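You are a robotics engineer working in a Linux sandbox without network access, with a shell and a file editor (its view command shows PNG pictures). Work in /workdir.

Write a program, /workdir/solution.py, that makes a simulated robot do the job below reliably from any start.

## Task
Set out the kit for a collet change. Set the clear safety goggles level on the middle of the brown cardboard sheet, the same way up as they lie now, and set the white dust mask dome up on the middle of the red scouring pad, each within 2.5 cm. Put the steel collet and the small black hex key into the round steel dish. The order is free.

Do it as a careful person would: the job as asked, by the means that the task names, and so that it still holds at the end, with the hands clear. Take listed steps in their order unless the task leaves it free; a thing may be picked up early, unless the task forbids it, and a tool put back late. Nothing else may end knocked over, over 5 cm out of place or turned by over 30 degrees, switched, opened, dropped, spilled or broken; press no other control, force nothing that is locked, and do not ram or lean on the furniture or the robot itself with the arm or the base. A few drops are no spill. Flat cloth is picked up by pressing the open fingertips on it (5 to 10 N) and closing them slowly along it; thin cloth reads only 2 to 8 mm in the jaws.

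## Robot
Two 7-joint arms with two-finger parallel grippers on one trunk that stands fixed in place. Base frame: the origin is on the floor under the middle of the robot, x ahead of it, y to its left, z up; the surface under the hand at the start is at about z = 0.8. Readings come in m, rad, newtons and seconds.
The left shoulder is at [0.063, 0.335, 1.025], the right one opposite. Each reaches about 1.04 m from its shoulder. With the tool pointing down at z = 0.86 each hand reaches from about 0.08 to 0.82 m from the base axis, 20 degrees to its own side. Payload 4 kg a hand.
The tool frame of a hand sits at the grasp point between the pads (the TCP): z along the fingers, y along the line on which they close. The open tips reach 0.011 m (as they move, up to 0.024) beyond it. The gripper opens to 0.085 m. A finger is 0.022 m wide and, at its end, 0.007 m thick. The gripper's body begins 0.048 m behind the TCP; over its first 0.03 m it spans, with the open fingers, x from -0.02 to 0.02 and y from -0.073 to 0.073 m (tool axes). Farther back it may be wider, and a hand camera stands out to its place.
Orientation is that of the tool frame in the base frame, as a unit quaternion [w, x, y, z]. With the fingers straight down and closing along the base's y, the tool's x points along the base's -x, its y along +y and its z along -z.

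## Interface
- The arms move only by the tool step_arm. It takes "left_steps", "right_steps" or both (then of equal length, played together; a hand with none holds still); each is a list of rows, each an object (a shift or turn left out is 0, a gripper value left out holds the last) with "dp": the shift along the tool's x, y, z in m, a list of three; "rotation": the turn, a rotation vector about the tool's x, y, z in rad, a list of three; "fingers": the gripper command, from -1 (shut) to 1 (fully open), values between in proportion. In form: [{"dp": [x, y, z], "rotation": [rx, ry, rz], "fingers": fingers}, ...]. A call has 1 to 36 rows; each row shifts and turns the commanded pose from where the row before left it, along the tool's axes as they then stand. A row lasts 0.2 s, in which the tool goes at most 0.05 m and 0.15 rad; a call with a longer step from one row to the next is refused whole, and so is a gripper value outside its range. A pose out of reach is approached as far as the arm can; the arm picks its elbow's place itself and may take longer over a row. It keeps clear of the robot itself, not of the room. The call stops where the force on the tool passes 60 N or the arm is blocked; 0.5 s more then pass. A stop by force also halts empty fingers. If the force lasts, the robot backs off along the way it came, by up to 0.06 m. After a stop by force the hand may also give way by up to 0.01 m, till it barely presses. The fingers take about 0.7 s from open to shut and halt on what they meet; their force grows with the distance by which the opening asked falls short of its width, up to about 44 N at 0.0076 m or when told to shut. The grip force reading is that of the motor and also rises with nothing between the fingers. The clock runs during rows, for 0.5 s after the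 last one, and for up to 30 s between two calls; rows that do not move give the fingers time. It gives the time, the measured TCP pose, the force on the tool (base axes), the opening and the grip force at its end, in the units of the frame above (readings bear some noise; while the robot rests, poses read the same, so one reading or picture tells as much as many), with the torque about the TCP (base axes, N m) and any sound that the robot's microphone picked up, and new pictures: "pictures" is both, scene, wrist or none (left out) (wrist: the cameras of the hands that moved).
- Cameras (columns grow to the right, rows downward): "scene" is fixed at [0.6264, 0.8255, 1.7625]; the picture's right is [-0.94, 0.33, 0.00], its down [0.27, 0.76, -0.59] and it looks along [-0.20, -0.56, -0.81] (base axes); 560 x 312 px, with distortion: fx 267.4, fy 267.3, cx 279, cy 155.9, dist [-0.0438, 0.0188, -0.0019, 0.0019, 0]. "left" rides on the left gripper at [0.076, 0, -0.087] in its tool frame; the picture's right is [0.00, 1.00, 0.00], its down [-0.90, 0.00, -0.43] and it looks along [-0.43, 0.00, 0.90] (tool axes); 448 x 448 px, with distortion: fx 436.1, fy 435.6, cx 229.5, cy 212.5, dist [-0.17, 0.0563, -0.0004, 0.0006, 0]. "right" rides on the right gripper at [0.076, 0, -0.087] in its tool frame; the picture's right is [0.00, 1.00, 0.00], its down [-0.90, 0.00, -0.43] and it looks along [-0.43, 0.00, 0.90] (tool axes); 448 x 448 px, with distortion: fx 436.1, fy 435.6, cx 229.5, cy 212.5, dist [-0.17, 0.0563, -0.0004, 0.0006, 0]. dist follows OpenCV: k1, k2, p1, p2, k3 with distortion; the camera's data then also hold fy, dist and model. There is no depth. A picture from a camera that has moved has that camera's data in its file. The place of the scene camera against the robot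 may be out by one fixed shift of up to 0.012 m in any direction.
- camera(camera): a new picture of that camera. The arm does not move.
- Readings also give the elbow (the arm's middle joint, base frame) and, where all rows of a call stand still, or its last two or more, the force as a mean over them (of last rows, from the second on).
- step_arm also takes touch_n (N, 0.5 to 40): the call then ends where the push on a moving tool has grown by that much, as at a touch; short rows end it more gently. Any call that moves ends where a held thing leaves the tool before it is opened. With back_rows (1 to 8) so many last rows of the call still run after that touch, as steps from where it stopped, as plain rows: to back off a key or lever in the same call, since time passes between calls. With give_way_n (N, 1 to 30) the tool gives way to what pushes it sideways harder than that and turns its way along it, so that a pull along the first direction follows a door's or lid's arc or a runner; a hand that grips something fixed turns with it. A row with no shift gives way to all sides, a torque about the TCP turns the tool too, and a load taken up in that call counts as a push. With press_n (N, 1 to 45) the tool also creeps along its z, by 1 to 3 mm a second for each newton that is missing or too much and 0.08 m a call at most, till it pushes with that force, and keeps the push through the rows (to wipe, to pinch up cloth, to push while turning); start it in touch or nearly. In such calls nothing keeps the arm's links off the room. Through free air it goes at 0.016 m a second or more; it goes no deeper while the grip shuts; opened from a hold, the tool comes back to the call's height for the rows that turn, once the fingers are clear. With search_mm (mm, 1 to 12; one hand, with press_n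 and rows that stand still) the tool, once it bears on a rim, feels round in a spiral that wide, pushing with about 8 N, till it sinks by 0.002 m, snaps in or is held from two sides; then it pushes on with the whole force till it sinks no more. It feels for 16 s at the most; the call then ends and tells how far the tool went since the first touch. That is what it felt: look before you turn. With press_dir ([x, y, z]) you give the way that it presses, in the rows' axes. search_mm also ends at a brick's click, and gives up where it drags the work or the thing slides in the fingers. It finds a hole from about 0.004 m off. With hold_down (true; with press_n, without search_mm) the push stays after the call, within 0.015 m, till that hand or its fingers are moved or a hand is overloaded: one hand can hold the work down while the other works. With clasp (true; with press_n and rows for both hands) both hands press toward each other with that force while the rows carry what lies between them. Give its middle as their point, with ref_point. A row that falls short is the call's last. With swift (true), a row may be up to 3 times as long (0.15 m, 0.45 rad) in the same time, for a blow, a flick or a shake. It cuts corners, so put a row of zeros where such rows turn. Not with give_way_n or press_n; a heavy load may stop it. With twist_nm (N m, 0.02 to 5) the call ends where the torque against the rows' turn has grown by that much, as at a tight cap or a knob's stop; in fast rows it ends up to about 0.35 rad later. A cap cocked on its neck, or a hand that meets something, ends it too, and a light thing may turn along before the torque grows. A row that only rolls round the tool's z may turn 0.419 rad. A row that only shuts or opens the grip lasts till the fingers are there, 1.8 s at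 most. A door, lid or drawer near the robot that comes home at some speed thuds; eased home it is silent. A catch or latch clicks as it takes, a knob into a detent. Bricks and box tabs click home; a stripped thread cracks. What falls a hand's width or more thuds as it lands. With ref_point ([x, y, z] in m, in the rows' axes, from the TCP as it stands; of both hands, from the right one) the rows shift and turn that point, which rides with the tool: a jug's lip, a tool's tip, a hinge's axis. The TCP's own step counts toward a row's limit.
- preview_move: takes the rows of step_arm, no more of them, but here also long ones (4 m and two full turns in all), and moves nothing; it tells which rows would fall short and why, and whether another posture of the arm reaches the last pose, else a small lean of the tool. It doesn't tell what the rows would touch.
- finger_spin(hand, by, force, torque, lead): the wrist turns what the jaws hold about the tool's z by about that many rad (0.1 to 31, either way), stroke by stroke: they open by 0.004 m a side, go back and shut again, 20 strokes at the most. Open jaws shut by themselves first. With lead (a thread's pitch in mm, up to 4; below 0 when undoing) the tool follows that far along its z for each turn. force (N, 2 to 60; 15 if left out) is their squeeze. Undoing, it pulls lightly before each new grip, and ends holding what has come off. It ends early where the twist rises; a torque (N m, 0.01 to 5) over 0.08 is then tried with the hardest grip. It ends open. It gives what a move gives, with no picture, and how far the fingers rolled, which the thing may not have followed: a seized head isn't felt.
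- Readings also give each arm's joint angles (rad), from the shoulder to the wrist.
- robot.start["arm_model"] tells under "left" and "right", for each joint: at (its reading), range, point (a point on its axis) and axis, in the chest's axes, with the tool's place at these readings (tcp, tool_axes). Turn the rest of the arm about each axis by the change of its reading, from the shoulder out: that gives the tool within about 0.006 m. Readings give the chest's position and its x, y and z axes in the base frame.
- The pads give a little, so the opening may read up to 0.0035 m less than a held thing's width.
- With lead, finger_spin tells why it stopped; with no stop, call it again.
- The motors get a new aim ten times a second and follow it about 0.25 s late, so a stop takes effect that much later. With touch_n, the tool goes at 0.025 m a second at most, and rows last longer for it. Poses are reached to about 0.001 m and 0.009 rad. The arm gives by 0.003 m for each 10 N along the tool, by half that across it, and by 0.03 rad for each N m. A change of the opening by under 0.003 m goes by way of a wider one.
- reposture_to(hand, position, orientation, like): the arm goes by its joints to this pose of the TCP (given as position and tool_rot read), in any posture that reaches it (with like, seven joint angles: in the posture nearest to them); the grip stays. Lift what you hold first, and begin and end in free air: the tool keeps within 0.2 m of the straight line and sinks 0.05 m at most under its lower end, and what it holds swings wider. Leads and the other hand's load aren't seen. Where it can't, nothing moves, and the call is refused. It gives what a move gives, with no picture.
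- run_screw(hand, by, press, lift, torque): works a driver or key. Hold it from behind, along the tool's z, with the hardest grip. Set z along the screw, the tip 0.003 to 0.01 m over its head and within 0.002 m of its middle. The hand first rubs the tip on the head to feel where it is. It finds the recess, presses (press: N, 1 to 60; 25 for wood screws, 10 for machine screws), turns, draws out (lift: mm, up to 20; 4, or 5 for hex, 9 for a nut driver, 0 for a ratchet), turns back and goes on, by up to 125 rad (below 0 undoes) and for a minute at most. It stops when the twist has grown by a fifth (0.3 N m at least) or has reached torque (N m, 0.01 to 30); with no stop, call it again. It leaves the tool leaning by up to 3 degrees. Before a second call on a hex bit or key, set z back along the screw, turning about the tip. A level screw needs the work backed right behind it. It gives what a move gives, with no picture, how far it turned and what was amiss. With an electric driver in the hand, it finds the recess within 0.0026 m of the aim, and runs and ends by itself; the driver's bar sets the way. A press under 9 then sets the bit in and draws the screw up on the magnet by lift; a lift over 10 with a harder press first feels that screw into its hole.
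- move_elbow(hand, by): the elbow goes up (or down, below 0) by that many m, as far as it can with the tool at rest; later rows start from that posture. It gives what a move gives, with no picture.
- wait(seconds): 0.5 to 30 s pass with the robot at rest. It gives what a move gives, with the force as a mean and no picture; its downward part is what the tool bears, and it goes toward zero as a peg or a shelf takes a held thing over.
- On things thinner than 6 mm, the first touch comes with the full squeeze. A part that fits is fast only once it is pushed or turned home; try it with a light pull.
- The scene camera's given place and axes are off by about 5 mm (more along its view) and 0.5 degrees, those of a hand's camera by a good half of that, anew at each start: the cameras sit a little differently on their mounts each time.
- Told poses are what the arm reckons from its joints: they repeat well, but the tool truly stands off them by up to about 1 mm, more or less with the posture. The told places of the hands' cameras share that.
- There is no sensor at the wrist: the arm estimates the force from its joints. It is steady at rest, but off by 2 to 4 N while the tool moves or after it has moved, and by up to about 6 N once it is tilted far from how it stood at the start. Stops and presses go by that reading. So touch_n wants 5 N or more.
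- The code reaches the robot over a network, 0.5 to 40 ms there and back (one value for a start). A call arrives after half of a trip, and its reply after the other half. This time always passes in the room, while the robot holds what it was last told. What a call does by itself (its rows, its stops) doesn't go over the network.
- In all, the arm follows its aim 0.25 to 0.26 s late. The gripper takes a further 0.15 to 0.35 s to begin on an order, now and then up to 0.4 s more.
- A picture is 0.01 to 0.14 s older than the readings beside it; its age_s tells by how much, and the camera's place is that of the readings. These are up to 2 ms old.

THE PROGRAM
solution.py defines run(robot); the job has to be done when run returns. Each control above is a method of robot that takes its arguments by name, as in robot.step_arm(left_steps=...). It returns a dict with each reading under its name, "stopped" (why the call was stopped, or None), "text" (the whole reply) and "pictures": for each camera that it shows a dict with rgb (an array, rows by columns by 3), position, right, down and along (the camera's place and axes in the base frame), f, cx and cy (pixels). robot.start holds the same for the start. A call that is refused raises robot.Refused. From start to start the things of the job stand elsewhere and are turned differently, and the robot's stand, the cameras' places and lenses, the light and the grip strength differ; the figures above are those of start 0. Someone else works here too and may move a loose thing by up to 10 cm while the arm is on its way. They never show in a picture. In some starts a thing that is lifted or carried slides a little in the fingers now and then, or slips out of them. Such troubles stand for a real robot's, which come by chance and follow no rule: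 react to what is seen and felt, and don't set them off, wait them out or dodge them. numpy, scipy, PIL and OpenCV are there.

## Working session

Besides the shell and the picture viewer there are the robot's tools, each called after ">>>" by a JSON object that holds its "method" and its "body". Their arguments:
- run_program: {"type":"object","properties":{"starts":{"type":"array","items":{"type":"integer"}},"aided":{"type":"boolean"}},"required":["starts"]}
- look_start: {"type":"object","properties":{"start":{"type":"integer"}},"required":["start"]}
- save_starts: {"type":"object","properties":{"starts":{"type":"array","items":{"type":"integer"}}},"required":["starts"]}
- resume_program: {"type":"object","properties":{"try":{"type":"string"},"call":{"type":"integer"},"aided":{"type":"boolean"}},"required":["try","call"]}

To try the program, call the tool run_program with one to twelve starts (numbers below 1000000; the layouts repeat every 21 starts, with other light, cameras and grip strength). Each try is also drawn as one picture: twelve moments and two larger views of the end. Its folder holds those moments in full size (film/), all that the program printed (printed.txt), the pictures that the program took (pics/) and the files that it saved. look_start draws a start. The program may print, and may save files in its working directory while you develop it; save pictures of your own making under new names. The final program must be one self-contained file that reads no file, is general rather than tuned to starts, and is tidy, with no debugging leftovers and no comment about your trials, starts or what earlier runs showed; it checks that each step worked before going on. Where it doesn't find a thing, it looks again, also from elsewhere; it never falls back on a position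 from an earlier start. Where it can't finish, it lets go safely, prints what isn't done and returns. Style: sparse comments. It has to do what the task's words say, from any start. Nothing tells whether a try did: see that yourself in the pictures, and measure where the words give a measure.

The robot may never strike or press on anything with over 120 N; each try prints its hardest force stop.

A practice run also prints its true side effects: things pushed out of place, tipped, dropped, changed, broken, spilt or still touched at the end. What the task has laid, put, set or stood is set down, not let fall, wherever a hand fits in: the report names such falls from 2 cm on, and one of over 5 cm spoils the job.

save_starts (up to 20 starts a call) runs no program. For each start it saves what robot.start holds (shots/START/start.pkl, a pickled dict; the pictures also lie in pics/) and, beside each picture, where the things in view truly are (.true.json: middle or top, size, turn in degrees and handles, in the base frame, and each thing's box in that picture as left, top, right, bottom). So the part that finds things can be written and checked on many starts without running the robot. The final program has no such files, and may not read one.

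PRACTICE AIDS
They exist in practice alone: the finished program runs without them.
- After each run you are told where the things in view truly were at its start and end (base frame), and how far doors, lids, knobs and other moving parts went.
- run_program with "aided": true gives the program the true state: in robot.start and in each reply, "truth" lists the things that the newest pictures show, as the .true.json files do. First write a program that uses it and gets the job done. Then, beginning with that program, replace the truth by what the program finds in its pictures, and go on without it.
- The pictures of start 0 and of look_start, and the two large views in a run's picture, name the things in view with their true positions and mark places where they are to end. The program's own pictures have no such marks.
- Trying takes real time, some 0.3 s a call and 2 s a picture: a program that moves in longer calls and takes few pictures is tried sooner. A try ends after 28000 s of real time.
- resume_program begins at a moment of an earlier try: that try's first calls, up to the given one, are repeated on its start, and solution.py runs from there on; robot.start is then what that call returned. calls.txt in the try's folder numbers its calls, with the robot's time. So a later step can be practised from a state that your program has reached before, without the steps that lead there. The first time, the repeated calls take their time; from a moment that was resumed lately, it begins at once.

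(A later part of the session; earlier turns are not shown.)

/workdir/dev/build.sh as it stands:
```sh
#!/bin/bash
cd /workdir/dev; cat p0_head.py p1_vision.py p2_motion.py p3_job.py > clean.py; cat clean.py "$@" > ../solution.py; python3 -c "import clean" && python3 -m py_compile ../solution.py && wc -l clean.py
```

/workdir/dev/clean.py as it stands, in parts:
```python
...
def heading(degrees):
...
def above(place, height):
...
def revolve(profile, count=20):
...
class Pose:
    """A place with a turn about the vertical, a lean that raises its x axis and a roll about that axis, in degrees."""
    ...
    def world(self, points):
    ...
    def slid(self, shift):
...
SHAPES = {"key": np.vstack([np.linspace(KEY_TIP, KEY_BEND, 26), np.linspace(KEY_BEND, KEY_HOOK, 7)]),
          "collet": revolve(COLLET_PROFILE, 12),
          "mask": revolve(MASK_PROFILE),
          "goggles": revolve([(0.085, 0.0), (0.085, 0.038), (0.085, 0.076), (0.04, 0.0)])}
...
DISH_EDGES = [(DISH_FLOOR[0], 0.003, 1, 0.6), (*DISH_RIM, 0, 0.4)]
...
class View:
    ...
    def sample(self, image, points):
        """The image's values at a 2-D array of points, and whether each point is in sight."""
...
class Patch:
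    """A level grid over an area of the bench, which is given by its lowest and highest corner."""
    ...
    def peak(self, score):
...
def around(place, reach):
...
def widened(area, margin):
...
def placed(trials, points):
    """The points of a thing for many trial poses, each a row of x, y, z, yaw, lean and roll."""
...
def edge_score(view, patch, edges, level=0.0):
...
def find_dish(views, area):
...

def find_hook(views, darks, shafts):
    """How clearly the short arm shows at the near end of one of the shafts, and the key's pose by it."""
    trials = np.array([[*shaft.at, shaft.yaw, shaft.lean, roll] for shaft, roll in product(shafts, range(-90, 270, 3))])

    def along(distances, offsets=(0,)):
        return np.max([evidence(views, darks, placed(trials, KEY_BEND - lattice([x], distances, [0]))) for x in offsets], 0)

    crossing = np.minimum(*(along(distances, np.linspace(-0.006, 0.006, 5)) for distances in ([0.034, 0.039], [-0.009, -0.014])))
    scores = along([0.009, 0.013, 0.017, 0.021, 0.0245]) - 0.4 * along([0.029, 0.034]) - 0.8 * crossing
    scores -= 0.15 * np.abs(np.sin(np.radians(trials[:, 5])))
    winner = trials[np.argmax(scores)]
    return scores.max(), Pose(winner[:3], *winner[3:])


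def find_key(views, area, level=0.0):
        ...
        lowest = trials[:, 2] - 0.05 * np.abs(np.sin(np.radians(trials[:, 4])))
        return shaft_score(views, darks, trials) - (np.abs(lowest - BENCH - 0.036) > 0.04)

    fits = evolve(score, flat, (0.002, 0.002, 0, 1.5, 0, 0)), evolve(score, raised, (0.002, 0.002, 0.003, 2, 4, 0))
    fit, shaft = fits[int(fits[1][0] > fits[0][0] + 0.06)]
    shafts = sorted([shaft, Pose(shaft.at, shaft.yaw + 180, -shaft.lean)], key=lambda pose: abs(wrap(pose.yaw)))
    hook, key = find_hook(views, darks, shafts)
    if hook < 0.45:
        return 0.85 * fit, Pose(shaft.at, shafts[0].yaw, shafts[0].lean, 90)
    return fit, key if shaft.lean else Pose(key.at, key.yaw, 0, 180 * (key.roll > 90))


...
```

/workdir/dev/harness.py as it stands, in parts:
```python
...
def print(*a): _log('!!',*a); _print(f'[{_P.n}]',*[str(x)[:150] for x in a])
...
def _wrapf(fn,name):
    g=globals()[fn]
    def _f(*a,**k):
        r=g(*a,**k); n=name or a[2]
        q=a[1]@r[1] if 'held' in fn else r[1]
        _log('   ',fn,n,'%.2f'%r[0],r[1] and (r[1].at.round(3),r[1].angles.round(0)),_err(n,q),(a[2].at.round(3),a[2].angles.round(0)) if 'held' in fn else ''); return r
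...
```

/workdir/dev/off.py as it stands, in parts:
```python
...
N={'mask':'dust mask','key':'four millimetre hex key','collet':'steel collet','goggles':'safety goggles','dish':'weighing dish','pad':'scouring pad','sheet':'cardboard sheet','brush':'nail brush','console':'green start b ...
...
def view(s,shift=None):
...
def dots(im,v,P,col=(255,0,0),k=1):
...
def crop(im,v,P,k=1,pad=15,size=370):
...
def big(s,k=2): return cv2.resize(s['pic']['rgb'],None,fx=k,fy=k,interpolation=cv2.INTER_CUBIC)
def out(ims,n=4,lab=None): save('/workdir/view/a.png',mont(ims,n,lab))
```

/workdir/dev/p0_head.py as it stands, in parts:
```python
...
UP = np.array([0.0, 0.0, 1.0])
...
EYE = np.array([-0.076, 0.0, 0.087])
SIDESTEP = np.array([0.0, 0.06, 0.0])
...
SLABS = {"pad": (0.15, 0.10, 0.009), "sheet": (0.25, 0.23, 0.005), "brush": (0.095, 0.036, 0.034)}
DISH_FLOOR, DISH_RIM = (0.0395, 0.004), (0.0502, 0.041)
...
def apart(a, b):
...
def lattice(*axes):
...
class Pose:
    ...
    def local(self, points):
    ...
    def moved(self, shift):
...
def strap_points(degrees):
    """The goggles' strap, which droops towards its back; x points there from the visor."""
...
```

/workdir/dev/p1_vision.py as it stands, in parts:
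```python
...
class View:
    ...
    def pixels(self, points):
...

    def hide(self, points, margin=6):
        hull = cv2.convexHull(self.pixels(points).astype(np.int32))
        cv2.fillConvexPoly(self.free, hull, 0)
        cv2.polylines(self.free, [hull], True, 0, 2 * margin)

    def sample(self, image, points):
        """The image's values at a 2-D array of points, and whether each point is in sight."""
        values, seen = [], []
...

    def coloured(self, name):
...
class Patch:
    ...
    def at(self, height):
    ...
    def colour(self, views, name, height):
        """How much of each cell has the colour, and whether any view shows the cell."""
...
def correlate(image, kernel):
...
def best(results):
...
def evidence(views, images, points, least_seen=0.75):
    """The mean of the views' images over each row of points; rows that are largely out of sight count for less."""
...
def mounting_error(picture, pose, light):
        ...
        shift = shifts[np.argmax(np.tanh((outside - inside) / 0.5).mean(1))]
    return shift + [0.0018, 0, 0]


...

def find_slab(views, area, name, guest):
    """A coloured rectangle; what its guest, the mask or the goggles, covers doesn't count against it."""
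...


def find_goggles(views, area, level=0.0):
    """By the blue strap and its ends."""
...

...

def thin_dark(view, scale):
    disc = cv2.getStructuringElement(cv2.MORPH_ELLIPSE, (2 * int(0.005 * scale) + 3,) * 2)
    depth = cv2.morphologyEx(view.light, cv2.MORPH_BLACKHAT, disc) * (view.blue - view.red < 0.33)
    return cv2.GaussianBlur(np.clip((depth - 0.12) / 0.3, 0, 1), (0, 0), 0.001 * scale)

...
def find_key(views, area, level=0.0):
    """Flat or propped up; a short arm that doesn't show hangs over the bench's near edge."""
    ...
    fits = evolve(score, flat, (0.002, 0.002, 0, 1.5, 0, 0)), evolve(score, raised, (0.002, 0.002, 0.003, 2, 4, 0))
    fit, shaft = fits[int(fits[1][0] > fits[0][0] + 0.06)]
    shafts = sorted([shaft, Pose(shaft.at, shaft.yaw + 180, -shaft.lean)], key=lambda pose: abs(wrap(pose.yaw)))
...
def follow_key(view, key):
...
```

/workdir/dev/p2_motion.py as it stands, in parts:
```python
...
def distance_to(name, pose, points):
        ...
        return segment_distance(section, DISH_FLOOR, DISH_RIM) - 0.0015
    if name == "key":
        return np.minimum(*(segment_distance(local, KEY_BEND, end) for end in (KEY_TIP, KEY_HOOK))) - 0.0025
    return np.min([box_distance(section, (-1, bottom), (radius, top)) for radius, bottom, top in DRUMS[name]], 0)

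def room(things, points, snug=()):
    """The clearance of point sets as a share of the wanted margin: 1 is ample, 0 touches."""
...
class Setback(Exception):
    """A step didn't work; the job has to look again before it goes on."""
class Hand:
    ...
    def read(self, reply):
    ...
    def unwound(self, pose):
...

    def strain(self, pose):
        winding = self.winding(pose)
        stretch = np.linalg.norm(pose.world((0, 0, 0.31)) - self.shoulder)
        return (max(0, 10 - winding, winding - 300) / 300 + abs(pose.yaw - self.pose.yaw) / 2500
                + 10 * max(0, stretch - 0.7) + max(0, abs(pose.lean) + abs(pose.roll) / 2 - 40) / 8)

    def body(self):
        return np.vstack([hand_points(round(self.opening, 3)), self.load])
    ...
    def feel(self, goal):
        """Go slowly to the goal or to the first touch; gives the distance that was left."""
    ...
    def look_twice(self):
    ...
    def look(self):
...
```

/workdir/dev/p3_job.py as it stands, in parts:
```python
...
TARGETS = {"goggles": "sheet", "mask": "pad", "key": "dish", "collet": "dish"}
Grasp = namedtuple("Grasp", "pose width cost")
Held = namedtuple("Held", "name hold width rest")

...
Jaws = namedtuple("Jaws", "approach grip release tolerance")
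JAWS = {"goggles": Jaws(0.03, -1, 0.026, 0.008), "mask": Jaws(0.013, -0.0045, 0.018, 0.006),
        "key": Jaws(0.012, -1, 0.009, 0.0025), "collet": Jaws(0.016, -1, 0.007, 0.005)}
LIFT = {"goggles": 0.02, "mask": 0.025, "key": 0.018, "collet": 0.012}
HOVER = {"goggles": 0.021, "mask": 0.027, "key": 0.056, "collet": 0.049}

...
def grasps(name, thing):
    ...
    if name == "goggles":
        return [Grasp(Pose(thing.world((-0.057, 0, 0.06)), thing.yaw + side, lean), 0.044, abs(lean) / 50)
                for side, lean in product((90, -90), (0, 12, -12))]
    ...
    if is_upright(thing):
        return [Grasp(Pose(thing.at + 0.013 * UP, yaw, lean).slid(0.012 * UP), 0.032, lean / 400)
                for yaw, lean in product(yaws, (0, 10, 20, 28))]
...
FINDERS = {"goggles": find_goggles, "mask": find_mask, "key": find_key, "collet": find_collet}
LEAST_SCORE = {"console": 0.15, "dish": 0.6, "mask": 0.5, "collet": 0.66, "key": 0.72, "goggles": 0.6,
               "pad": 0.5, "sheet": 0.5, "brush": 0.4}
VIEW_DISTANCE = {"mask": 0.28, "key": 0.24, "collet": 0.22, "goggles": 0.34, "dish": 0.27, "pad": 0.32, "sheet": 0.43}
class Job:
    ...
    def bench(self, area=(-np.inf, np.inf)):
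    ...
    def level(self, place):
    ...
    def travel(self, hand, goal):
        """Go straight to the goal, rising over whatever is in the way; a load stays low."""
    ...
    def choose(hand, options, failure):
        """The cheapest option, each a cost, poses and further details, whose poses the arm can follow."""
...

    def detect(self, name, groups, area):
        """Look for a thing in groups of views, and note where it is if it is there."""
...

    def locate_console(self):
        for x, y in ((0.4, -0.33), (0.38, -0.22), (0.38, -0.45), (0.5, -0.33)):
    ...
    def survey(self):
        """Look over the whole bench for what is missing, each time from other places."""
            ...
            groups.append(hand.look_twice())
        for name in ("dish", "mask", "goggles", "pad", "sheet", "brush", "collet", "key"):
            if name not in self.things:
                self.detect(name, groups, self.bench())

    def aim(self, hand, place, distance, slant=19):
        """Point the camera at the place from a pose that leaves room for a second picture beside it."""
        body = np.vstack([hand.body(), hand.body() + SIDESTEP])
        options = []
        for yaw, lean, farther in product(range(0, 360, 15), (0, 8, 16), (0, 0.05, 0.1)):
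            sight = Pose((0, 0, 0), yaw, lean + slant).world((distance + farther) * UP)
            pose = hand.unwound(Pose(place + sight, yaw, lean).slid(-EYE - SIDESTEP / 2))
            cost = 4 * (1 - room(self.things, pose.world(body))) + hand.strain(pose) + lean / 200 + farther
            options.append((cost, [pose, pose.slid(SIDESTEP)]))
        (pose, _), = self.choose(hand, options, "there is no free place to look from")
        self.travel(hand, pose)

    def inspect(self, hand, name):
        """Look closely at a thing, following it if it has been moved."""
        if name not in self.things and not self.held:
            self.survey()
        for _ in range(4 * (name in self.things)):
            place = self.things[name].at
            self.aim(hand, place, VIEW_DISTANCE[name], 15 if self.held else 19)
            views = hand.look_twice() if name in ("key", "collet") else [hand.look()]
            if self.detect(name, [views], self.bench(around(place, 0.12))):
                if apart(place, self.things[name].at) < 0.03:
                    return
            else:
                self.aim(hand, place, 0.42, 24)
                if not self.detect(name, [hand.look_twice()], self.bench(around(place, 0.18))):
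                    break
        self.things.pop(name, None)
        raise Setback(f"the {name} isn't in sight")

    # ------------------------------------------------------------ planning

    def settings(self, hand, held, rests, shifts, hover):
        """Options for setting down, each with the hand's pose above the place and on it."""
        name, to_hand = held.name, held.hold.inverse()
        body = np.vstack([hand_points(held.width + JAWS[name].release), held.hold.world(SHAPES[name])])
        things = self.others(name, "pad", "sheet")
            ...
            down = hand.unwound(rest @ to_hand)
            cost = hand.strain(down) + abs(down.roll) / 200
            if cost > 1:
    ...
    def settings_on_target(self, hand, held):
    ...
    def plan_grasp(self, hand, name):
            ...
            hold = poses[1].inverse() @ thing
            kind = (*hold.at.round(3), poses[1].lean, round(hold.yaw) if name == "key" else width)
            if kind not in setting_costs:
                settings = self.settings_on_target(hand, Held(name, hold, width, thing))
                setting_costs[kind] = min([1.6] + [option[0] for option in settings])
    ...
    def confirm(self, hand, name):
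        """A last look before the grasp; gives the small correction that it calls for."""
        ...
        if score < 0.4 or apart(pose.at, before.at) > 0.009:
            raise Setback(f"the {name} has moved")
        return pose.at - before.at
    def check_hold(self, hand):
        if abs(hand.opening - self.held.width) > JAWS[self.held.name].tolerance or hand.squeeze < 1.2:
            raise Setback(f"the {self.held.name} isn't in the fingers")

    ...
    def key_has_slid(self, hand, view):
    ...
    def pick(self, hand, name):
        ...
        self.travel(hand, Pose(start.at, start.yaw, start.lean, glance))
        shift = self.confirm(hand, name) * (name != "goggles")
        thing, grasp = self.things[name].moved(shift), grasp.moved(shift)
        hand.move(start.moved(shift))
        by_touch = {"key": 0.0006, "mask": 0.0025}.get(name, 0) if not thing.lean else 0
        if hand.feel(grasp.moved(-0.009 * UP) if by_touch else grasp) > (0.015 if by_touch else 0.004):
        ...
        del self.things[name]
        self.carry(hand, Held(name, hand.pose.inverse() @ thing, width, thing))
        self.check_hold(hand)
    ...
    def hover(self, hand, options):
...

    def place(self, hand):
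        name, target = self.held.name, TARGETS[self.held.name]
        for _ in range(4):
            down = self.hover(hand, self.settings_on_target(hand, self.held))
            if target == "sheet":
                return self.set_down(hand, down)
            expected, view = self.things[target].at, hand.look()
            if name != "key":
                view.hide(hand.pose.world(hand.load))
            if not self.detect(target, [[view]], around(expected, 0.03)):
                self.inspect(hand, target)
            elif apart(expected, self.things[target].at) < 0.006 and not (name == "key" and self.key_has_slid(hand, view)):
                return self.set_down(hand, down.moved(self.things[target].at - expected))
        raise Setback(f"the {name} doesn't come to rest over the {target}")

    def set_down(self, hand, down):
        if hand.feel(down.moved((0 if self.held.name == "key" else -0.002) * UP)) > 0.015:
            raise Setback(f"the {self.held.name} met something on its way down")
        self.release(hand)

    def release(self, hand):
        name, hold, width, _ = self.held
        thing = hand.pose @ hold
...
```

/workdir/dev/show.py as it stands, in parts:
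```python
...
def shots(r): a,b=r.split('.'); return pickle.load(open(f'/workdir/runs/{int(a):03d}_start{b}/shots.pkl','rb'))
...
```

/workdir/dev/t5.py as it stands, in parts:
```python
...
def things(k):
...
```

View /workdir/view/a.png

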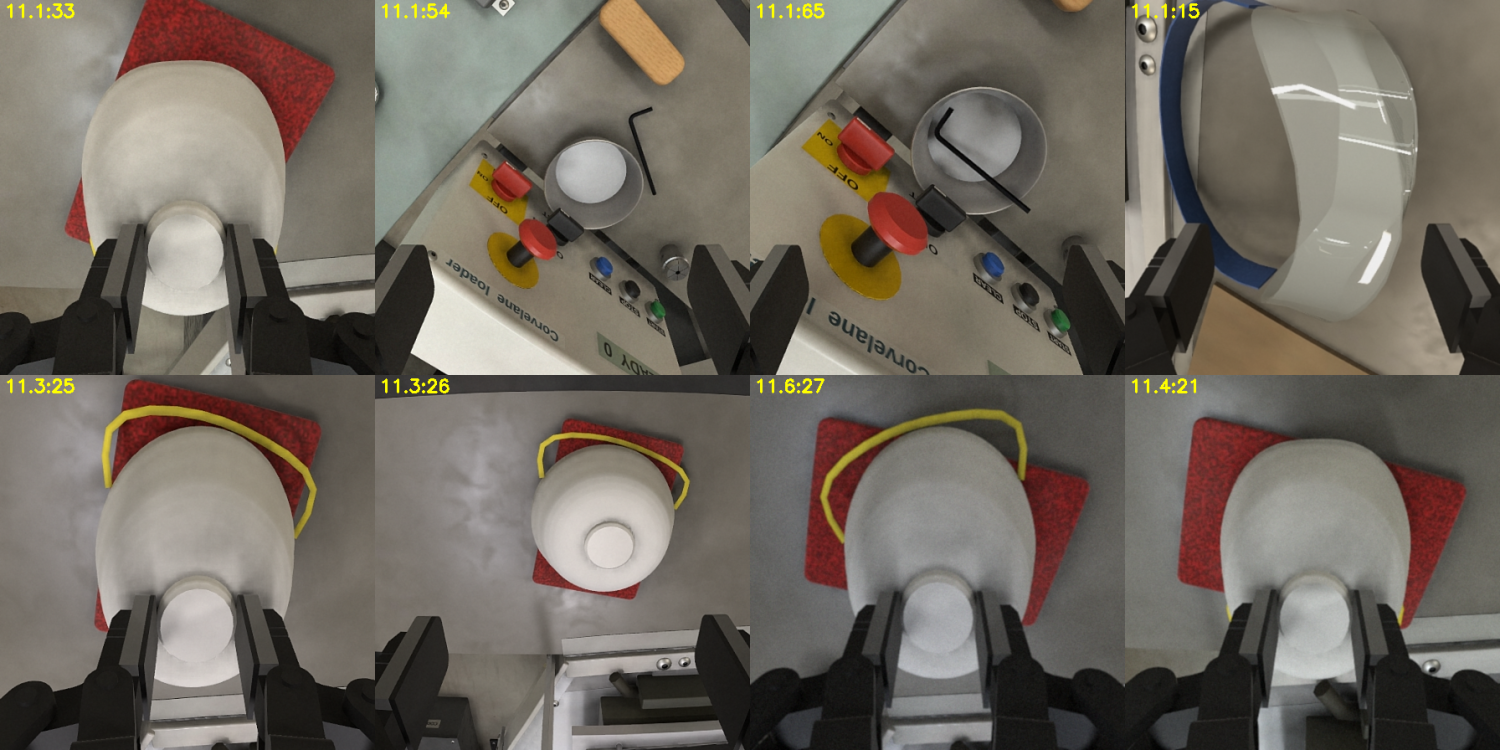

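```bash
cd /workdir/dev; cat > t6.py <<'EOF'
from off import *
import os
runs=[f'{int(d[:3])}.{d.split("start")[1]}' for d in sorted(os.listdir('../runs')) if int(d[:3]) in(9,11) ]
for r in runs:
    S=shots(r); D=[]
    for i,s in enumerate(S):
        t=s['truth'].get(N['key'])
        if not t or t['tilt'] not in (0,180) or t['centre'][2]>0.805 or s['side']!='right': continue
        k=Pose(t['centre'],t['yaw'],0,t['tilt']).slid((0.001,0.0118,0)); v=view(s)
        disc = cv2.getStructuringElement(cv2.MORPH_ELLIPSE, (2 * int(0.005 * v.scale) + 3,) * 2)
        depth = cv2.morphologyEx(v.light, cv2.MORPH_BLACKHAT, disc)
        P=k.world(SHAPES['key'][2:23])+np.linspace(-.005,.005,21)[:,None,None]*heading(k.yaw+90)
        d,seen=v.sample(depth,P)
        if seen.mean()>.95: D.append(np.percentile(d.max(0),[20,50]))
    if D: print(r,len(D),np.min(D,0),np.median(D,0))
ims=[]
for r,i in(('11.6',36),('11.6',37),('11.1',65),('11.1',54),('11.4',46),('11.4',39)):
    s=shots(r)[i]; v=view(s); c=above(s['truth'][N['dish']]['centre'],0); p=Patch(widened(around(c,.01),.05),.001)
    print(r,i,[(round(a,2),((b-c)*1000).round(1)[:2]) for a,b in (p.peak(edge_score(v,p,[(*e[:3],1)])) for e in DISH_EDGES)])
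    sc,q=find_dish([v],around(c,.01)); im=big(s); P=q.world(revolve([e[:2] for e in DISH_EDGES],24)); dots(im,v,P,k=2); ims.append(crop(im,v,P,2))
out(ims[:4])
EOF
python3 t6.py
```

```text
9.1 3 [0.782 0.833] [0.849 0.908]
9.2 4 [1.261 1.337] [1.293 1.361]
9.4 15 [0.818 0.93 ] [1.228 1.387]
9.5 4 [1.268 1.351] [1.344 1.395]
9.6 6 [0.981 1.07 ] [1.214 1.301]
9.7 3 [0.726 1.268] [0.849 1.296]
9.8 4 [0.878 1.258] [0.935 1.305]
11.1 22 [0.781 0.828] [1.418 1.512]
11.4 16 [1.101 1.165] [1.306 1.389]
11.6 8 [0.971 1.108] [1.027 1.144]
11.6 36 [(0.51, array([-0.4,  1.7])), (0.4, array([1.2, 3.9]))]
11.6 37 [(0.5, array([-1.6,  1.1])), (0.44, array([1.1, 2.5]))]
11.1 65 [(0.51, array([3.6, 0.8])), (0.67, array([ 2.2, -1.9]))]
11.1 54 [(0.99, array([3.2, 0.3])), (0.74, array([ 3.1, -1.3]))]
11.4 46 [(0.61, array([-5.3, -0.1])), (0.69, array([-2.7,  0.7]))]
11.4 39 [(0.92, array([-2.7, -0.3])), (0.77, array([-4. ,  0.9]))]
```

View /workdir/view/a.png

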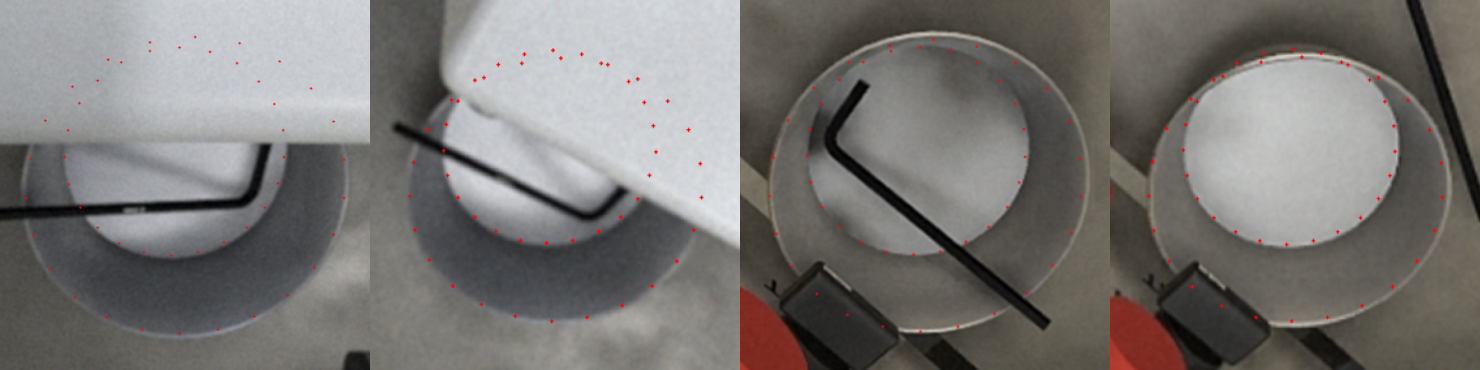

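```bash
cd /workdir/dev; cat > ed.py <<'EOF'
def sub(f,a,b,n=1):
    s=open(f).read(); assert s.count(a)>=1,(f,a[:60]); assert n!=1 or s.count(a)==1,('multi',a[:60]); open(f,'w').write(s.replace(a,b))
def between(f,a,z,b):
    s=open(f).read(); i=s.index(a); j=s.index(z,i+1) if z else len(s); open(f,'w').write(s[:i]+b+s[j:])
H,V,M,J='p0_head.py','p1_vision.py','p2_motion.py','p3_job.py'
EOF
cat > e1.py <<'EOF'
from ed import *
between(V,'    def hide(self','    def sample','''    def silhouette(self, points):
        hull = cv2.convexHull(self.pixels(points).astype(np.int32))
        return cv2.polylines(cv2.fillConvexPoly(np.zeros_like(self.free), hull, 1), [hull], True, 1, 12)

    def hide(self, points):
        self.free *= 1 - self.silhouette(points)

''')
sub(V,'return shift + [0.0018, 0, 0]','return shift + [0.0028, 0, 0]')
between(V,'def find_slab','def find_goggles','''def find_slab(views, area, name, cover=None):
    """A coloured rectangle; what the points of its cover, the mask or the goggles, hide doesn't count against it."""
    length, width, height = SLABS[name]
    reach = np.hypot(length, width) / 2 + 0.015
    patch = Patch(widened(area, reach), 0.003)
    share, seen = patch.colour(views, "red" if name == "pad" else "brown", height)
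    hidden = np.zeros_like(share)
    if cover is not None:
        hidden = (1 - share) * np.max([view.sample(view.silhouette(cover), patch.at(height))[0] for view in views], 0)
    results = []
    for yaw in range(0, 180, 2):
        beyond = (np.abs(Pose((0, 0, 0), yaw).local(patch.offsets(reach))) - [length / 2, width / 2, 1]).max(-1)
        inside = np.clip(0.5 - beyond / patch.step, 0, 1)
        border = (beyond < 0.012) * (1 - inside)
        inside, border = inside / inside.sum(), border / border.sum()
        score = correlate(seen * (2 * share - 1 + hidden), inside) / np.maximum(1 - correlate(hidden, inside), 0.2)
        results.append((*patch.peak(cv2.GaussianBlur(score - correlate(share, border), (0, 0), 0.7)), yaw))
    score, place, yaw = best(results)
    return score, Pose(place, yaw)


''')
sub(V,'''def thin_dark(''','''def follow_goggles(view, goggles):
    offsets = lattice(*[np.linspace(-0.006, 0.006, 7)] * 2, [0])
    strap = goggles.world(strap_points(np.linspace(-80, 80, 41)))
    return evidence([view], [view.coloured("blue")], strap + offsets[:, None], 0.4).max() ** 2, goggles


def thin_dark(''')
sub(V,'(depth - 0.12) / 0.3','(depth - 0.17) / 0.45')
sub(V,'    fit, shaft = fits[int(fits[1][0] > fits[0][0] + 0.06)]','    fit, shaft = fits[int(level == DISH_FLOOR[1] or fits[1][0] > fits[0][0] + 0.06)]')

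between(M,'    def strain','    def body','''    def strain(self, pose):
        winding = self.winding(pose)
        stretch = np.linalg.norm(pose.world((0, 0, 0.31)) - self.shoulder)
        return (max(0, 10 - winding, winding - 300) / 300 + abs(pose.yaw - self.pose.yaw) / 2500
                + 10 * max(0, stretch - 0.7) + max(0, abs(pose.lean) + abs(pose.roll) / 2 - 40) / 8)

''')

sub(J,'Jaws(0.013, -0.0045, 0.018, 0.006)','Jaws(0.013, -0.0115, 0.018, 0.013)')
sub(J,'{"goggles": 0.02, "mask": 0.025, "key": 0.018, "collet": 0.012}','{"goggles": 0.031, "mask": 0.025, "key": 0.018, "collet": 0.019}')
sub(J,'{"goggles": 0.021, "mask"','{"goggles": 0.032, "mask"')
sub(J,'(-0.057, 0, 0.06)','(-0.057, 0, 0.076)')
sub(J,'Pose(thing.at + 0.013 * UP, yaw, lean).slid(0.012 * UP)','Pose(thing.at + 0.013 * UP, yaw, lean).slid(0.015 * UP)')
between(J,'    def detect(self','    def locate_console','''    def match(self, name, groups, area):
        """The score and pose of the best match for a thing in groups of views."""
        if name in SLABS:
            guest = {"pad": "mask", "sheet": "goggles"}.get(name)
            pose = self.right.pose @ self.held.hold if self.held else self.things.get(guest)
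            return find_slab(sum(groups, []), area, name, pose and pose.world(SHAPES[guest]))
        if name not in FINDERS:
            return (find_console if name == "console" else find_dish)(sum(groups, []), area)
        score, pose = self.search(FINDERS[name], groups, area)
        if name == "collet" and score < 0.8:
            fit, lying = self.search(find_lying_collet, groups, area)
            return best([(score, pose), (fit + 0.08, lying)])
        return score, pose

    def search(self, finder, groups, area):
        score, pose, views = best((*finder(views, area), views) for views in groups)
        if pose and self.level(pose.at):
            return finder(views, around(pose.at, 0.04), self.level(pose.at))
        return score, pose

    def detect(self, name, groups, area):
        score, pose = self.match(name, groups, area)
        if score > LEAST_SCORE[name]:
            self.things[name] = pose
        return score > LEAST_SCORE[name]

''')
between(J,'''        for name in ("dish", "mask", "goggles", "pad"''','    # ------------------------------------------------------------ planning','''        for name in ("dish", "mask", "goggles", "pad", "sheet", "brush", "collet", "key"):
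            if name not in self.things:
                self.detect(name, groups, self.bench())
        return groups

    def aim(self, hand, place, distance, slant=19):
        """Point the camera at the place, past the console, from a pose that leaves room for a second picture."""
        body = np.vstack([hand.body(), hand.body() + SIDESTEP])
        options = []
        for yaw, lean, farther in product(range(0, 360, 15), (0, 8, 16), (0, 0.05, 0.1)):
            eye = Pose(place, yaw, lean + slant).world((distance + farther) * UP)
            pose = hand.unwound(Pose(eye, yaw, lean).slid(-EYE - SIDESTEP / 2))
            cost = 4 * (1 - room(self.things, pose.world(body))) + hand.strain(pose) + lean / 200 + farther
            cost += 5 * max(0, eye[0] + 0.09 - self.things["console"].at[0])
            options.append((cost, [pose, pose.slid(SIDESTEP)]))
        (pose, _), = self.choose(hand, options, "there is no free place to look from")
        self.travel(hand, pose)

    def look_closely(self, hand, name, place):
        for _ in range(3):
            self.aim(hand, place, VIEW_DISTANCE[name])
            views = hand.look_twice() if name in ("key", "collet", "dish") else [hand.look()]
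            if not self.detect(name, [views], self.bench(around(place, 0.1))):
                return False
            if apart(place, self.things[name].at) < 0.03:
                return True
            place = self.things[name].at
        return False

    def follow_leads(self, hand, name, groups, area):
        """Look closely at the likeliest places in wider views, one after the other."""
        for _ in range(3):
            score, lead = self.match(name, groups, area)
            if score < 0.65 * LEAST_SCORE[name]:
                return False
            if self.look_closely(hand, name, lead.at):
                return True
            for view in sum(groups, []):
                view.hide(lead.at + revolve([(0.025, 0)]))
        return False

    def inspect(self, hand, name):
        """Get a close look at a thing: where it was, else near there, else anywhere on the bench."""
        if name in self.things:
            place = self.things[name].at
            if self.look_closely(hand, name, place):
                return
            self.aim(hand, place, 0.4, 24)
            if self.follow_leads(hand, name, [hand.look_twice()], self.bench(around(place, 0.2))):
                return
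        if not self.follow_leads(hand, name, self.survey(), self.bench()):
            self.things.pop(name, None)
            raise Setback(f"can't find the {name}")

''')
sub(J,'Held = namedtuple("Held", "name hold width rest")','Held = namedtuple("Held", "name hold width rest yaw")')
sub(J,'cost = hand.strain(down) + abs(down.roll) / 200','cost = hand.strain(down) + abs(down.roll) / 200 + max(0, abs(down.yaw - held.yaw) - 60) / 400')
sub(J,'''kind = (*hold.at.round(3), poses[1].lean, round(hold.yaw) if name == "key" else width)''','''kind = (*hold.at.round(3), poses[1].lean, poses[1].yaw // 60)''')
sub(J,'Held(name, hold, width, thing))','Held(name, hold, width, thing, poses[1].yaw))')
sub(J,'@ thing, width, thing))','@ thing, width, thing, grasp.yaw))')
sub(J,'name, hold, width, _ = self.held','name, hold, width = self.held[:3]')
sub(J,'''        if name == "key":
            score, pose = follow_key(view, before)
''','''        if name in ("key", "goggles"):
            score, pose = (follow_key if name == "key" else follow_goggles)(view, before)
''')
sub(J,'f"the {name} has moved"','f"the {name} moved"')
sub(J,'self.confirm(hand, name) * (name != "goggles")','self.confirm(hand, name)')
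sub(J,'"mask": 0.0025}','"mask": 0.001}')
sub(J,'''f"the {self.held.name} isn't in the fingers"''','''f"the fingers don't hold the {self.held.name}"''')
between(J,'    def place(self','    def release','''    def place(self, hand):
        name, target = self.held.name, TARGETS[self.held.name]
        for _ in range(3):
            down = self.hover(hand, self.settings_on_target(hand, self.held))
            if target == "sheet":
                break
            expected, view = self.things[target].at, hand.look()
            if name == "collet":
                view.hide(hand.pose.world(hand.load))
            score, found = self.match(target, [[view]], around(expected, 0.03))
            if score < 0.35:
                raise Setback(f"the {target} moved")
            if apart(expected, found.at) > 0.009:
                self.things[target] = found
            elif not (name == "key" and self.key_has_slid(hand, view)):
                break
        if hand.feel(down.moved((0 if name == "key" else -0.002) * UP)) > (0.015 if target == "dish" else 0.028):
            raise Setback(f"the {name} met something on the way down")
        self.release(hand)

''')
sub(J,'"dish": 0.6,','"dish": 0.52,')
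EOF
python3 e1.py; sed -i 's/def _f(\*a,\*\*k):/def _f(*a,**k):/' harness.py; ./build.sh harness.py
cat > t7.py <<'EOF'
from off import *
import os
runs=sys.argv[2:]
for r in runs:
    S=shots(r); o=[]
    for i,s in enumerate(S):
        w=s['where']; T=s['truth']
        if sys.argv[1]=='key':
            if 'look_twice' in w and i and 'look_twice' in S[i-1]['where'] and s['call']-S[i-1]['call']==2 and abs(np.linalg.norm(s['pose'][0]-S[i-1]['pose'][0])-.06)<.003 and s['side']=='right':
                b=np.array(T[N['console']]['centre'][:2]); sc,k=find_key([view(S[i-1]),view(s)],(b+[-.3,-.31],b+[-.015,.6])); t=T[N['key']]
                if k is None: continue
                e=np.linalg.norm(k.world((-0.001,-0.0118,0))-t['centre'])*1000
                o.append(f'{i}:{sc:.2f}'+('F' if e>40 else f'({e:.0f})'))
        if sys.argv[1]=='pad':
            t=T.get(N['pad']); m=T.get(N['mask'])
            if t and m and apart(t['centre'],m['centre'])<.05 and apart(pose(s).at,t['centre'])<.08:
                c=np.array(t['centre']); g=Pose([*m['centre'][:2],m['foot_top_z'][0]])
                sc,k=find_slab([view(s)],around(c,.03),'pad',g.world(SHAPES['mask'])); o.append(f'{i}:{sc:.2f}({apart(k.at,c)*1000:.0f})')
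            t=T.get(N['sheet']); m=T.get(N['goggles'])
            if t and m and apart(t['centre'],m['centre'])<.05 and apart(pose(s).at,t['centre'])<.12:
                c=np.array(t['centre']); g=Pose([*m['centre'][:2],m['foot_top_z'][0]])
                sc,k=find_slab([view(s)],around(c,.03),'sheet',g.world(SHAPES['goggles'])); o.append(f'S{i}:{sc:.2f}({apart(k.at,c)*1000:.0f})')
        if sys.argv[1]=='gog' and 'confirm' in w and s['side']=='left':
            t=T[N['goggles']]; g=Pose(above(t['centre'],0),t['yaw']+90)
            o.append('%d:%.2f/%.2f'%(i,follow_goggles(view(s),g)[0],max(follow_goggles(view(s),g.moved(.025*heading(a)))[0] for a in range(0,360,20))))
    print(r,*o)
EOF
for k in key pad gog; do python3 t7.py $k 11.1 11.3 11.4 11.6; done
```

```text
1131 clean.py
11.1 2:0.89(2) 10:0.85(2) 12:0.58F 38:0.87(0) 42:0.91(2) 46:0.60(16) 48:0.92(4) 50:0.94(2) 55:0.95(5) 58:0.97(3) 64:0.95(3) 67:0.93(5) 70:0.93(4) 73:0.93(4) 76:0.94(7) 78:0.91(2) 86:0.73F 88:0.68F 91:0.71F 96:0.94(5) 99:0.94(2) 102:0.95(3)
11.3 2:0.70F 10:0.81(2) 12:0.80(2) 30:0.78(1) 36:0.84(1) 39:0.63(1) 44:0.98(3) 47:0.98(2) 50:0.99(4)
11.4 2:0.60F 10:0.87(2) 12:0.88(2) 26:0.91(1) 31:0.57(16) 33:0.89(2) 35:0.92(2) 41:0.91(2) 44:0.72(26) 56:0.82(39) 68:0.82F 72:0.91(1) 74:0.77(21) 77:0.79(19) 85:0.75(13) 87:0.75F 89:0.68(17) 93:0.96(1) 96:0.72(5) 99:0.79(12) 101:0.52F 103:0.93(1) 105:0.65(11) 107:0.56F 109:0.94(2) 112:0.93F 120:0.80(3) 122:0.77F 124:0.86(3) 126:0.93(5)
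11.6 2:0.69F 10:0.85(1) 12:0.84(1) 32:0.90(1) 38:0.57F 40:0.88(7) 48:0.89(2) 50:0.72F 53:0.94(1) 56:0.79F 61:0.91(3) 64:0.92(3) 67:0.94(2)
11.1 S25:0.89(1) S26:0.84(2) 33:0.83(3) 34:0.57(1) 35:0.56(0) S81:0.88(1) S82:0.88(2) 103:0.65(1) 104:0.64(1) S105:0.90(2) S106:0.83(2)
11.3 S20:0.88(2) S21:0.85(1) 25:0.40(4) 26:0.36(3) 27:0.35(3) 51:0.58(1) 52:0.55(1) S53:0.88(1) S54:0.85(0)
11.4 S16:0.90(2) S17:0.87(7) 21:0.82(1) 22:0.59(2) 23:0.62(1) S80:0.88(1) S81:0.91(2) S113:0.79(1) S114:0.79(13) 127:0.56(2) 128:0.55(2) S129:0.91(2) S130:0.85(1)
11.6 S19:0.90(1) S20:0.84(1) 27:0.74(1) 28:0.50(1) 29:0.47(1) S43:0.86(1) S44:0.89(1) 49:0.51(1) 50:0.54(2) 68:0.51(1) 69:0.50(1) S70:0.90(1) S71:0.84(1)
11.1 15:1.00/0.58 18:1.00/0.57 21:1.00/0.58 24:1.00/0.56
11.3 15:1.00/0.71 19:1.00/0.72
11.4 15:1.00/0.65
11.6 15:1.00/0.64 18:1.00/0.66
```

```bash
cd /workdir/dev; python3 - <<'EOF'
from ed import *
sub(V,'''        hidden = (1 - share) * np.max([view.sample(view.silhouette(cover), patch.at(height))[0] for view in views], 0)
''','''        shadows = [view.sample(view.silhouette(cover), patch.at(height))[0] for view in views]
        hidden = (1 - share) * cv2.dilate(np.max(shadows, 0), None, iterations=2)
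''')
sub(V,'.max() ** 2, goggles','.max() ** 4, goggles')
EOF
./build.sh harness.py; python3 t7.py pad 11.3 11.6
cat > t8.py <<'EOF'
from off import *
ims=[];lab=[]
_fh=clean.find_hook
def fh(*a):
    global hk; r=_fh(*a); hk=r[0]; return r
clean.find_hook=fh
for a in sys.argv[1:]:
    r,idx=a.split(':'); S=shots(r)
    for i in map(int,idx.split(',')):
        s=S[i]; b=np.array(s['truth'][N['console']]['centre'][:2]); v=view(s)
        sc,k=find_key([view(S[i-1]),v],(b+[-.3,-.31],b+[-.015,.6])); im=big(s); P=k.world(SHAPES['key']); dots(im,v,P[::2],k=2); ims.append(crop(im,v,P,2,30)); lab.append('%s:%d %.2f h%.2f l%d r%d'%(r,i,sc,hk,k.lean,k.roll))
out(ims,4,lab)
EOF
python3 t8.py 11.4:112,68,122,87 11.6:56 11.1:86 11.3:30,39
```

```text
1132 clean.py
11.3 S20:0.89(1) S21:0.86(1) 25:0.51(4) 26:0.53(3) 27:0.53(2) 51:0.75(1) 52:0.74(1) S53:0.88(1) S54:0.86(0)
11.6 S19:0.91(1) S20:0.85(1) 27:0.85(2) 28:0.69(1) 29:0.67(1) S43:0.87(1) S44:0.89(1) 49:0.71(1) 50:0.70(1) 68:0.69(1) 69:0.69(1) S70:0.90(1) S71:0.84(1)
```

View /workdir/view/a.png

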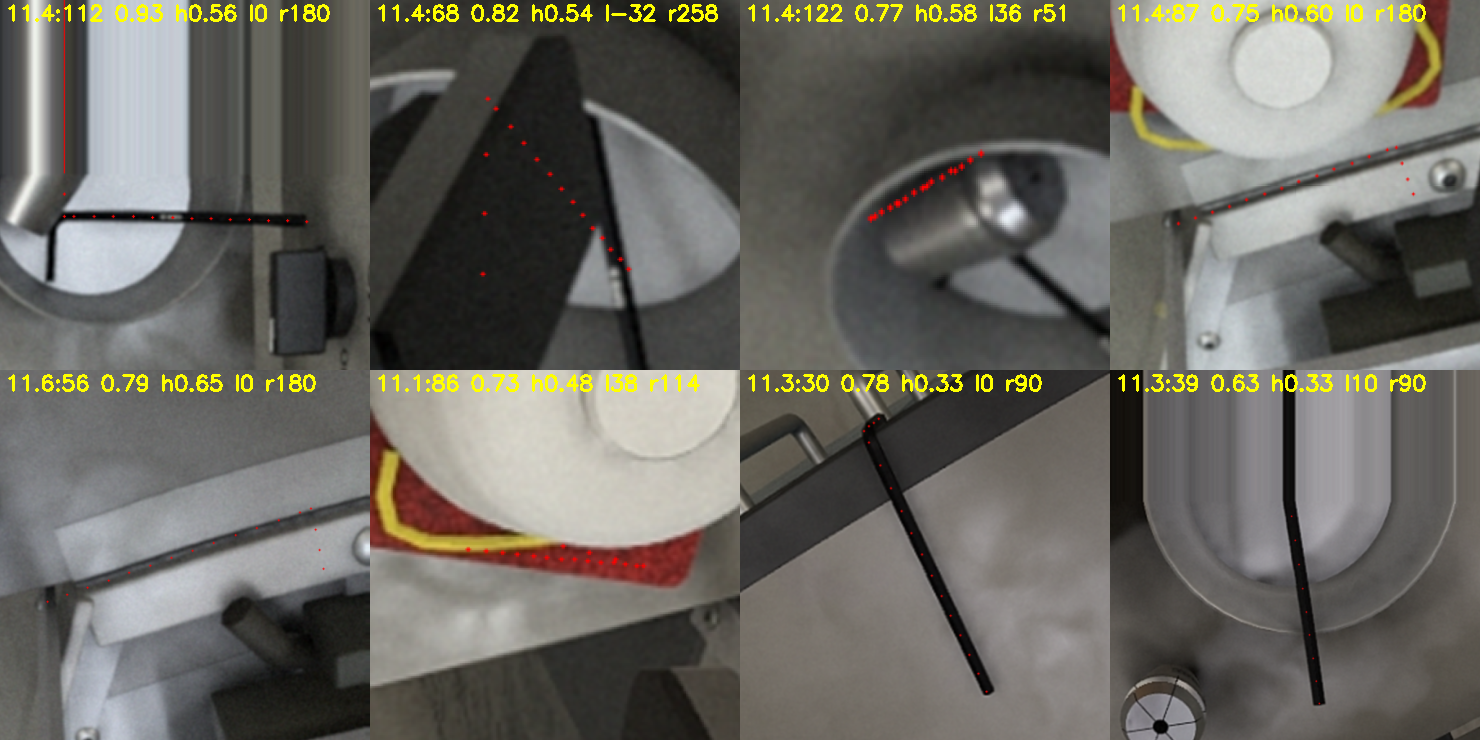

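```bash
cd /workdir/dev; python3 - <<'EOF'
from ed import *
between(V,'    depth = cv2.morphologyEx','def shaft_score','''    thin = np.clip((cv2.morphologyEx(view.light, cv2.MORPH_BLACKHAT, disc) - 0.14) / 0.35, 0, 1)
    dark = np.clip((np.percentile(view.light[view.free > 0], 50) - view.light - 0.2) / 0.45, 0, 1)
    grey = (view.blue - view.red < 0.33) & (view.red < 0.4)
    return cv2.GaussianBlur(np.minimum(thin, dark) * grey, (0, 0), 0.001 * scale)


''')
EOF
./build.sh harness.py; python3 t7.py key 11.1 11.3 11.4 11.6
```

```text
1134 clean.py
11.1 2:0.90(2) 10:0.86(2) 12:0.56F 38:0.90(0) 42:0.92(2) 46:0.57(16) 48:0.85(4) 50:0.93(2) 55:0.96(5) 58:0.97(3) 64:0.93(3) 67:0.90(5) 70:0.90(4) 73:0.89(5) 76:0.91(6) 78:0.90(3) 86:0.76F 88:0.83F 91:0.79F 96:0.91(3) 99:0.91(5) 102:0.92(3)
11.3 2:0.71F 10:0.81(2) 12:0.78(2) 30:0.76(1) 36:0.82(1) 39:0.63(1) 44:0.97(30) 47:0.97(27) 50:0.98(5)
11.4 2:0.62F 10:0.80(2) 12:0.77(3) 26:0.89(1) 31:0.58(16) 33:0.81(3) 35:0.89(2) 41:0.85(3) 44:0.84(38) 56:0.67(14) 68:0.65(14) 72:0.85(1) 74:0.66(20) 77:0.67F 85:0.67F 87:0.88F 89:0.77F 93:0.91(1) 96:0.65F 99:0.79F 101:0.39F 103:0.86(2) 105:0.73F 107:0.45F 109:0.89(2) 112:0.73F 120:0.85F 122:0.78F 124:0.71(23) 126:0.72(18)
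11.6 2:0.59F 10:0.84(1) 12:0.76(1) 32:0.88(1) 38:0.69F 40:0.85F 48:0.76F 50:0.88F 53:0.81(28) 56:0.33F 61:0.89(2) 64:0.90(3) 67:0.91(1)
```

```bash
cd /workdir/dev; python3 - <<'EOF'
from ed import *
between(V,'    thin = np.clip(','def find_hook','''    grey = (view.blue - view.red < 0.33) & (view.red < 0.45)
    depth = cv2.morphologyEx(view.light, cv2.MORPH_BLACKHAT, disc) * grey
    return cv2.GaussianBlur(np.clip((depth - 0.17) / 0.55, 0, 1), (0, 0), 0.0008 * scale)


def shaft_score(views, darks, trials, half=0.048, beyond=(0.0535, 0.058, 0.066)):
    least_seen = np.where(trials[:, 4], 1.7, 0.8)
    inside = evidence(views, darks, placed(trials, lattice(np.linspace(-half, half, 12), [0], [0])), least_seen)
    clears = [1 - dark for dark in darks]
    ends = [evidence(views, clears, placed(trials, side * lattice(beyond, [0], [0]))) for side in (-1, 1)]
    return inside - 0.25 * (2 - sum(ends))


''')
sub(V,'return 0.85 * fit, Pose(shaft.at','return 0.9 * fit, Pose(shaft.at')
EOF
./build.sh harness.py; python3 t7.py key 11.1 11.3 11.4 11.6
```

```text
1134 clean.py
11.1 2:0.89(2) 10:0.82(2) 12:0.68F 38:0.87(0) 42:0.91(2) 46:0.65(16) 48:0.94(4) 50:0.95(2) 55:0.98(5) 58:0.99(4) 64:0.97(3) 67:0.96(6) 70:0.96(4) 73:0.96(4) 76:0.97(7) 78:0.94(3) 86:0.30F 88:0.64F 91:0.51(35) 96:0.96(4) 99:0.97(1) 102:0.97(4)
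11.3 2:0.73F 10:0.88(2) 12:0.87(2) 30:0.86(1) 36:0.90(1) 39:0.68F 44:0.99(3) 47:0.99(3) 50:1.00(5)
11.4 2:0.72F 10:0.88(2) 12:0.89(3) 26:0.93(1) 31:0.62(15) 33:0.90(2) 35:0.94(2) 41:0.92(2) 44:0.73(37) 56:0.77(17) 68:0.77(19) 72:0.92(2) 74:0.82(21) 77:0.85(19) 85:0.61F 87:0.71F 89:0.67(17) 93:0.97(1) 96:0.71(3) 99:0.80(12) 101:0.50F 103:0.95(1) 105:0.67(11) 107:0.50F 109:0.96(3) 112:0.94F 120:0.82(8) 122:0.76F 124:0.87(5) 126:0.94(5)
11.6 2:0.70F 10:0.85(1) 12:0.84(1) 32:0.91(2) 38:0.53F 40:0.92(7) 48:0.92(2) 50:0.65F 53:0.96(2) 56:0.78F 61:0.94(2) 64:0.94(5) 67:0.96(3)
```

```bash
cd /workdir/dev; sed -i 's/"key": 0.72/"key": 0.79/' p3_job.py; ./build.sh harness.py; cat > sm.sh <<'EOF'
#!/bin/bash
# events of a run
./lg.sh $1 ${2:-0} ${3:-9999} ${4:-125} | grep -v "pick>grip\|pick>travel\|pick [0-9]\|pick>feel\|survey\|go_home"
EOF
chmod +x sm.sh
```

```text
1134 clean.py
```

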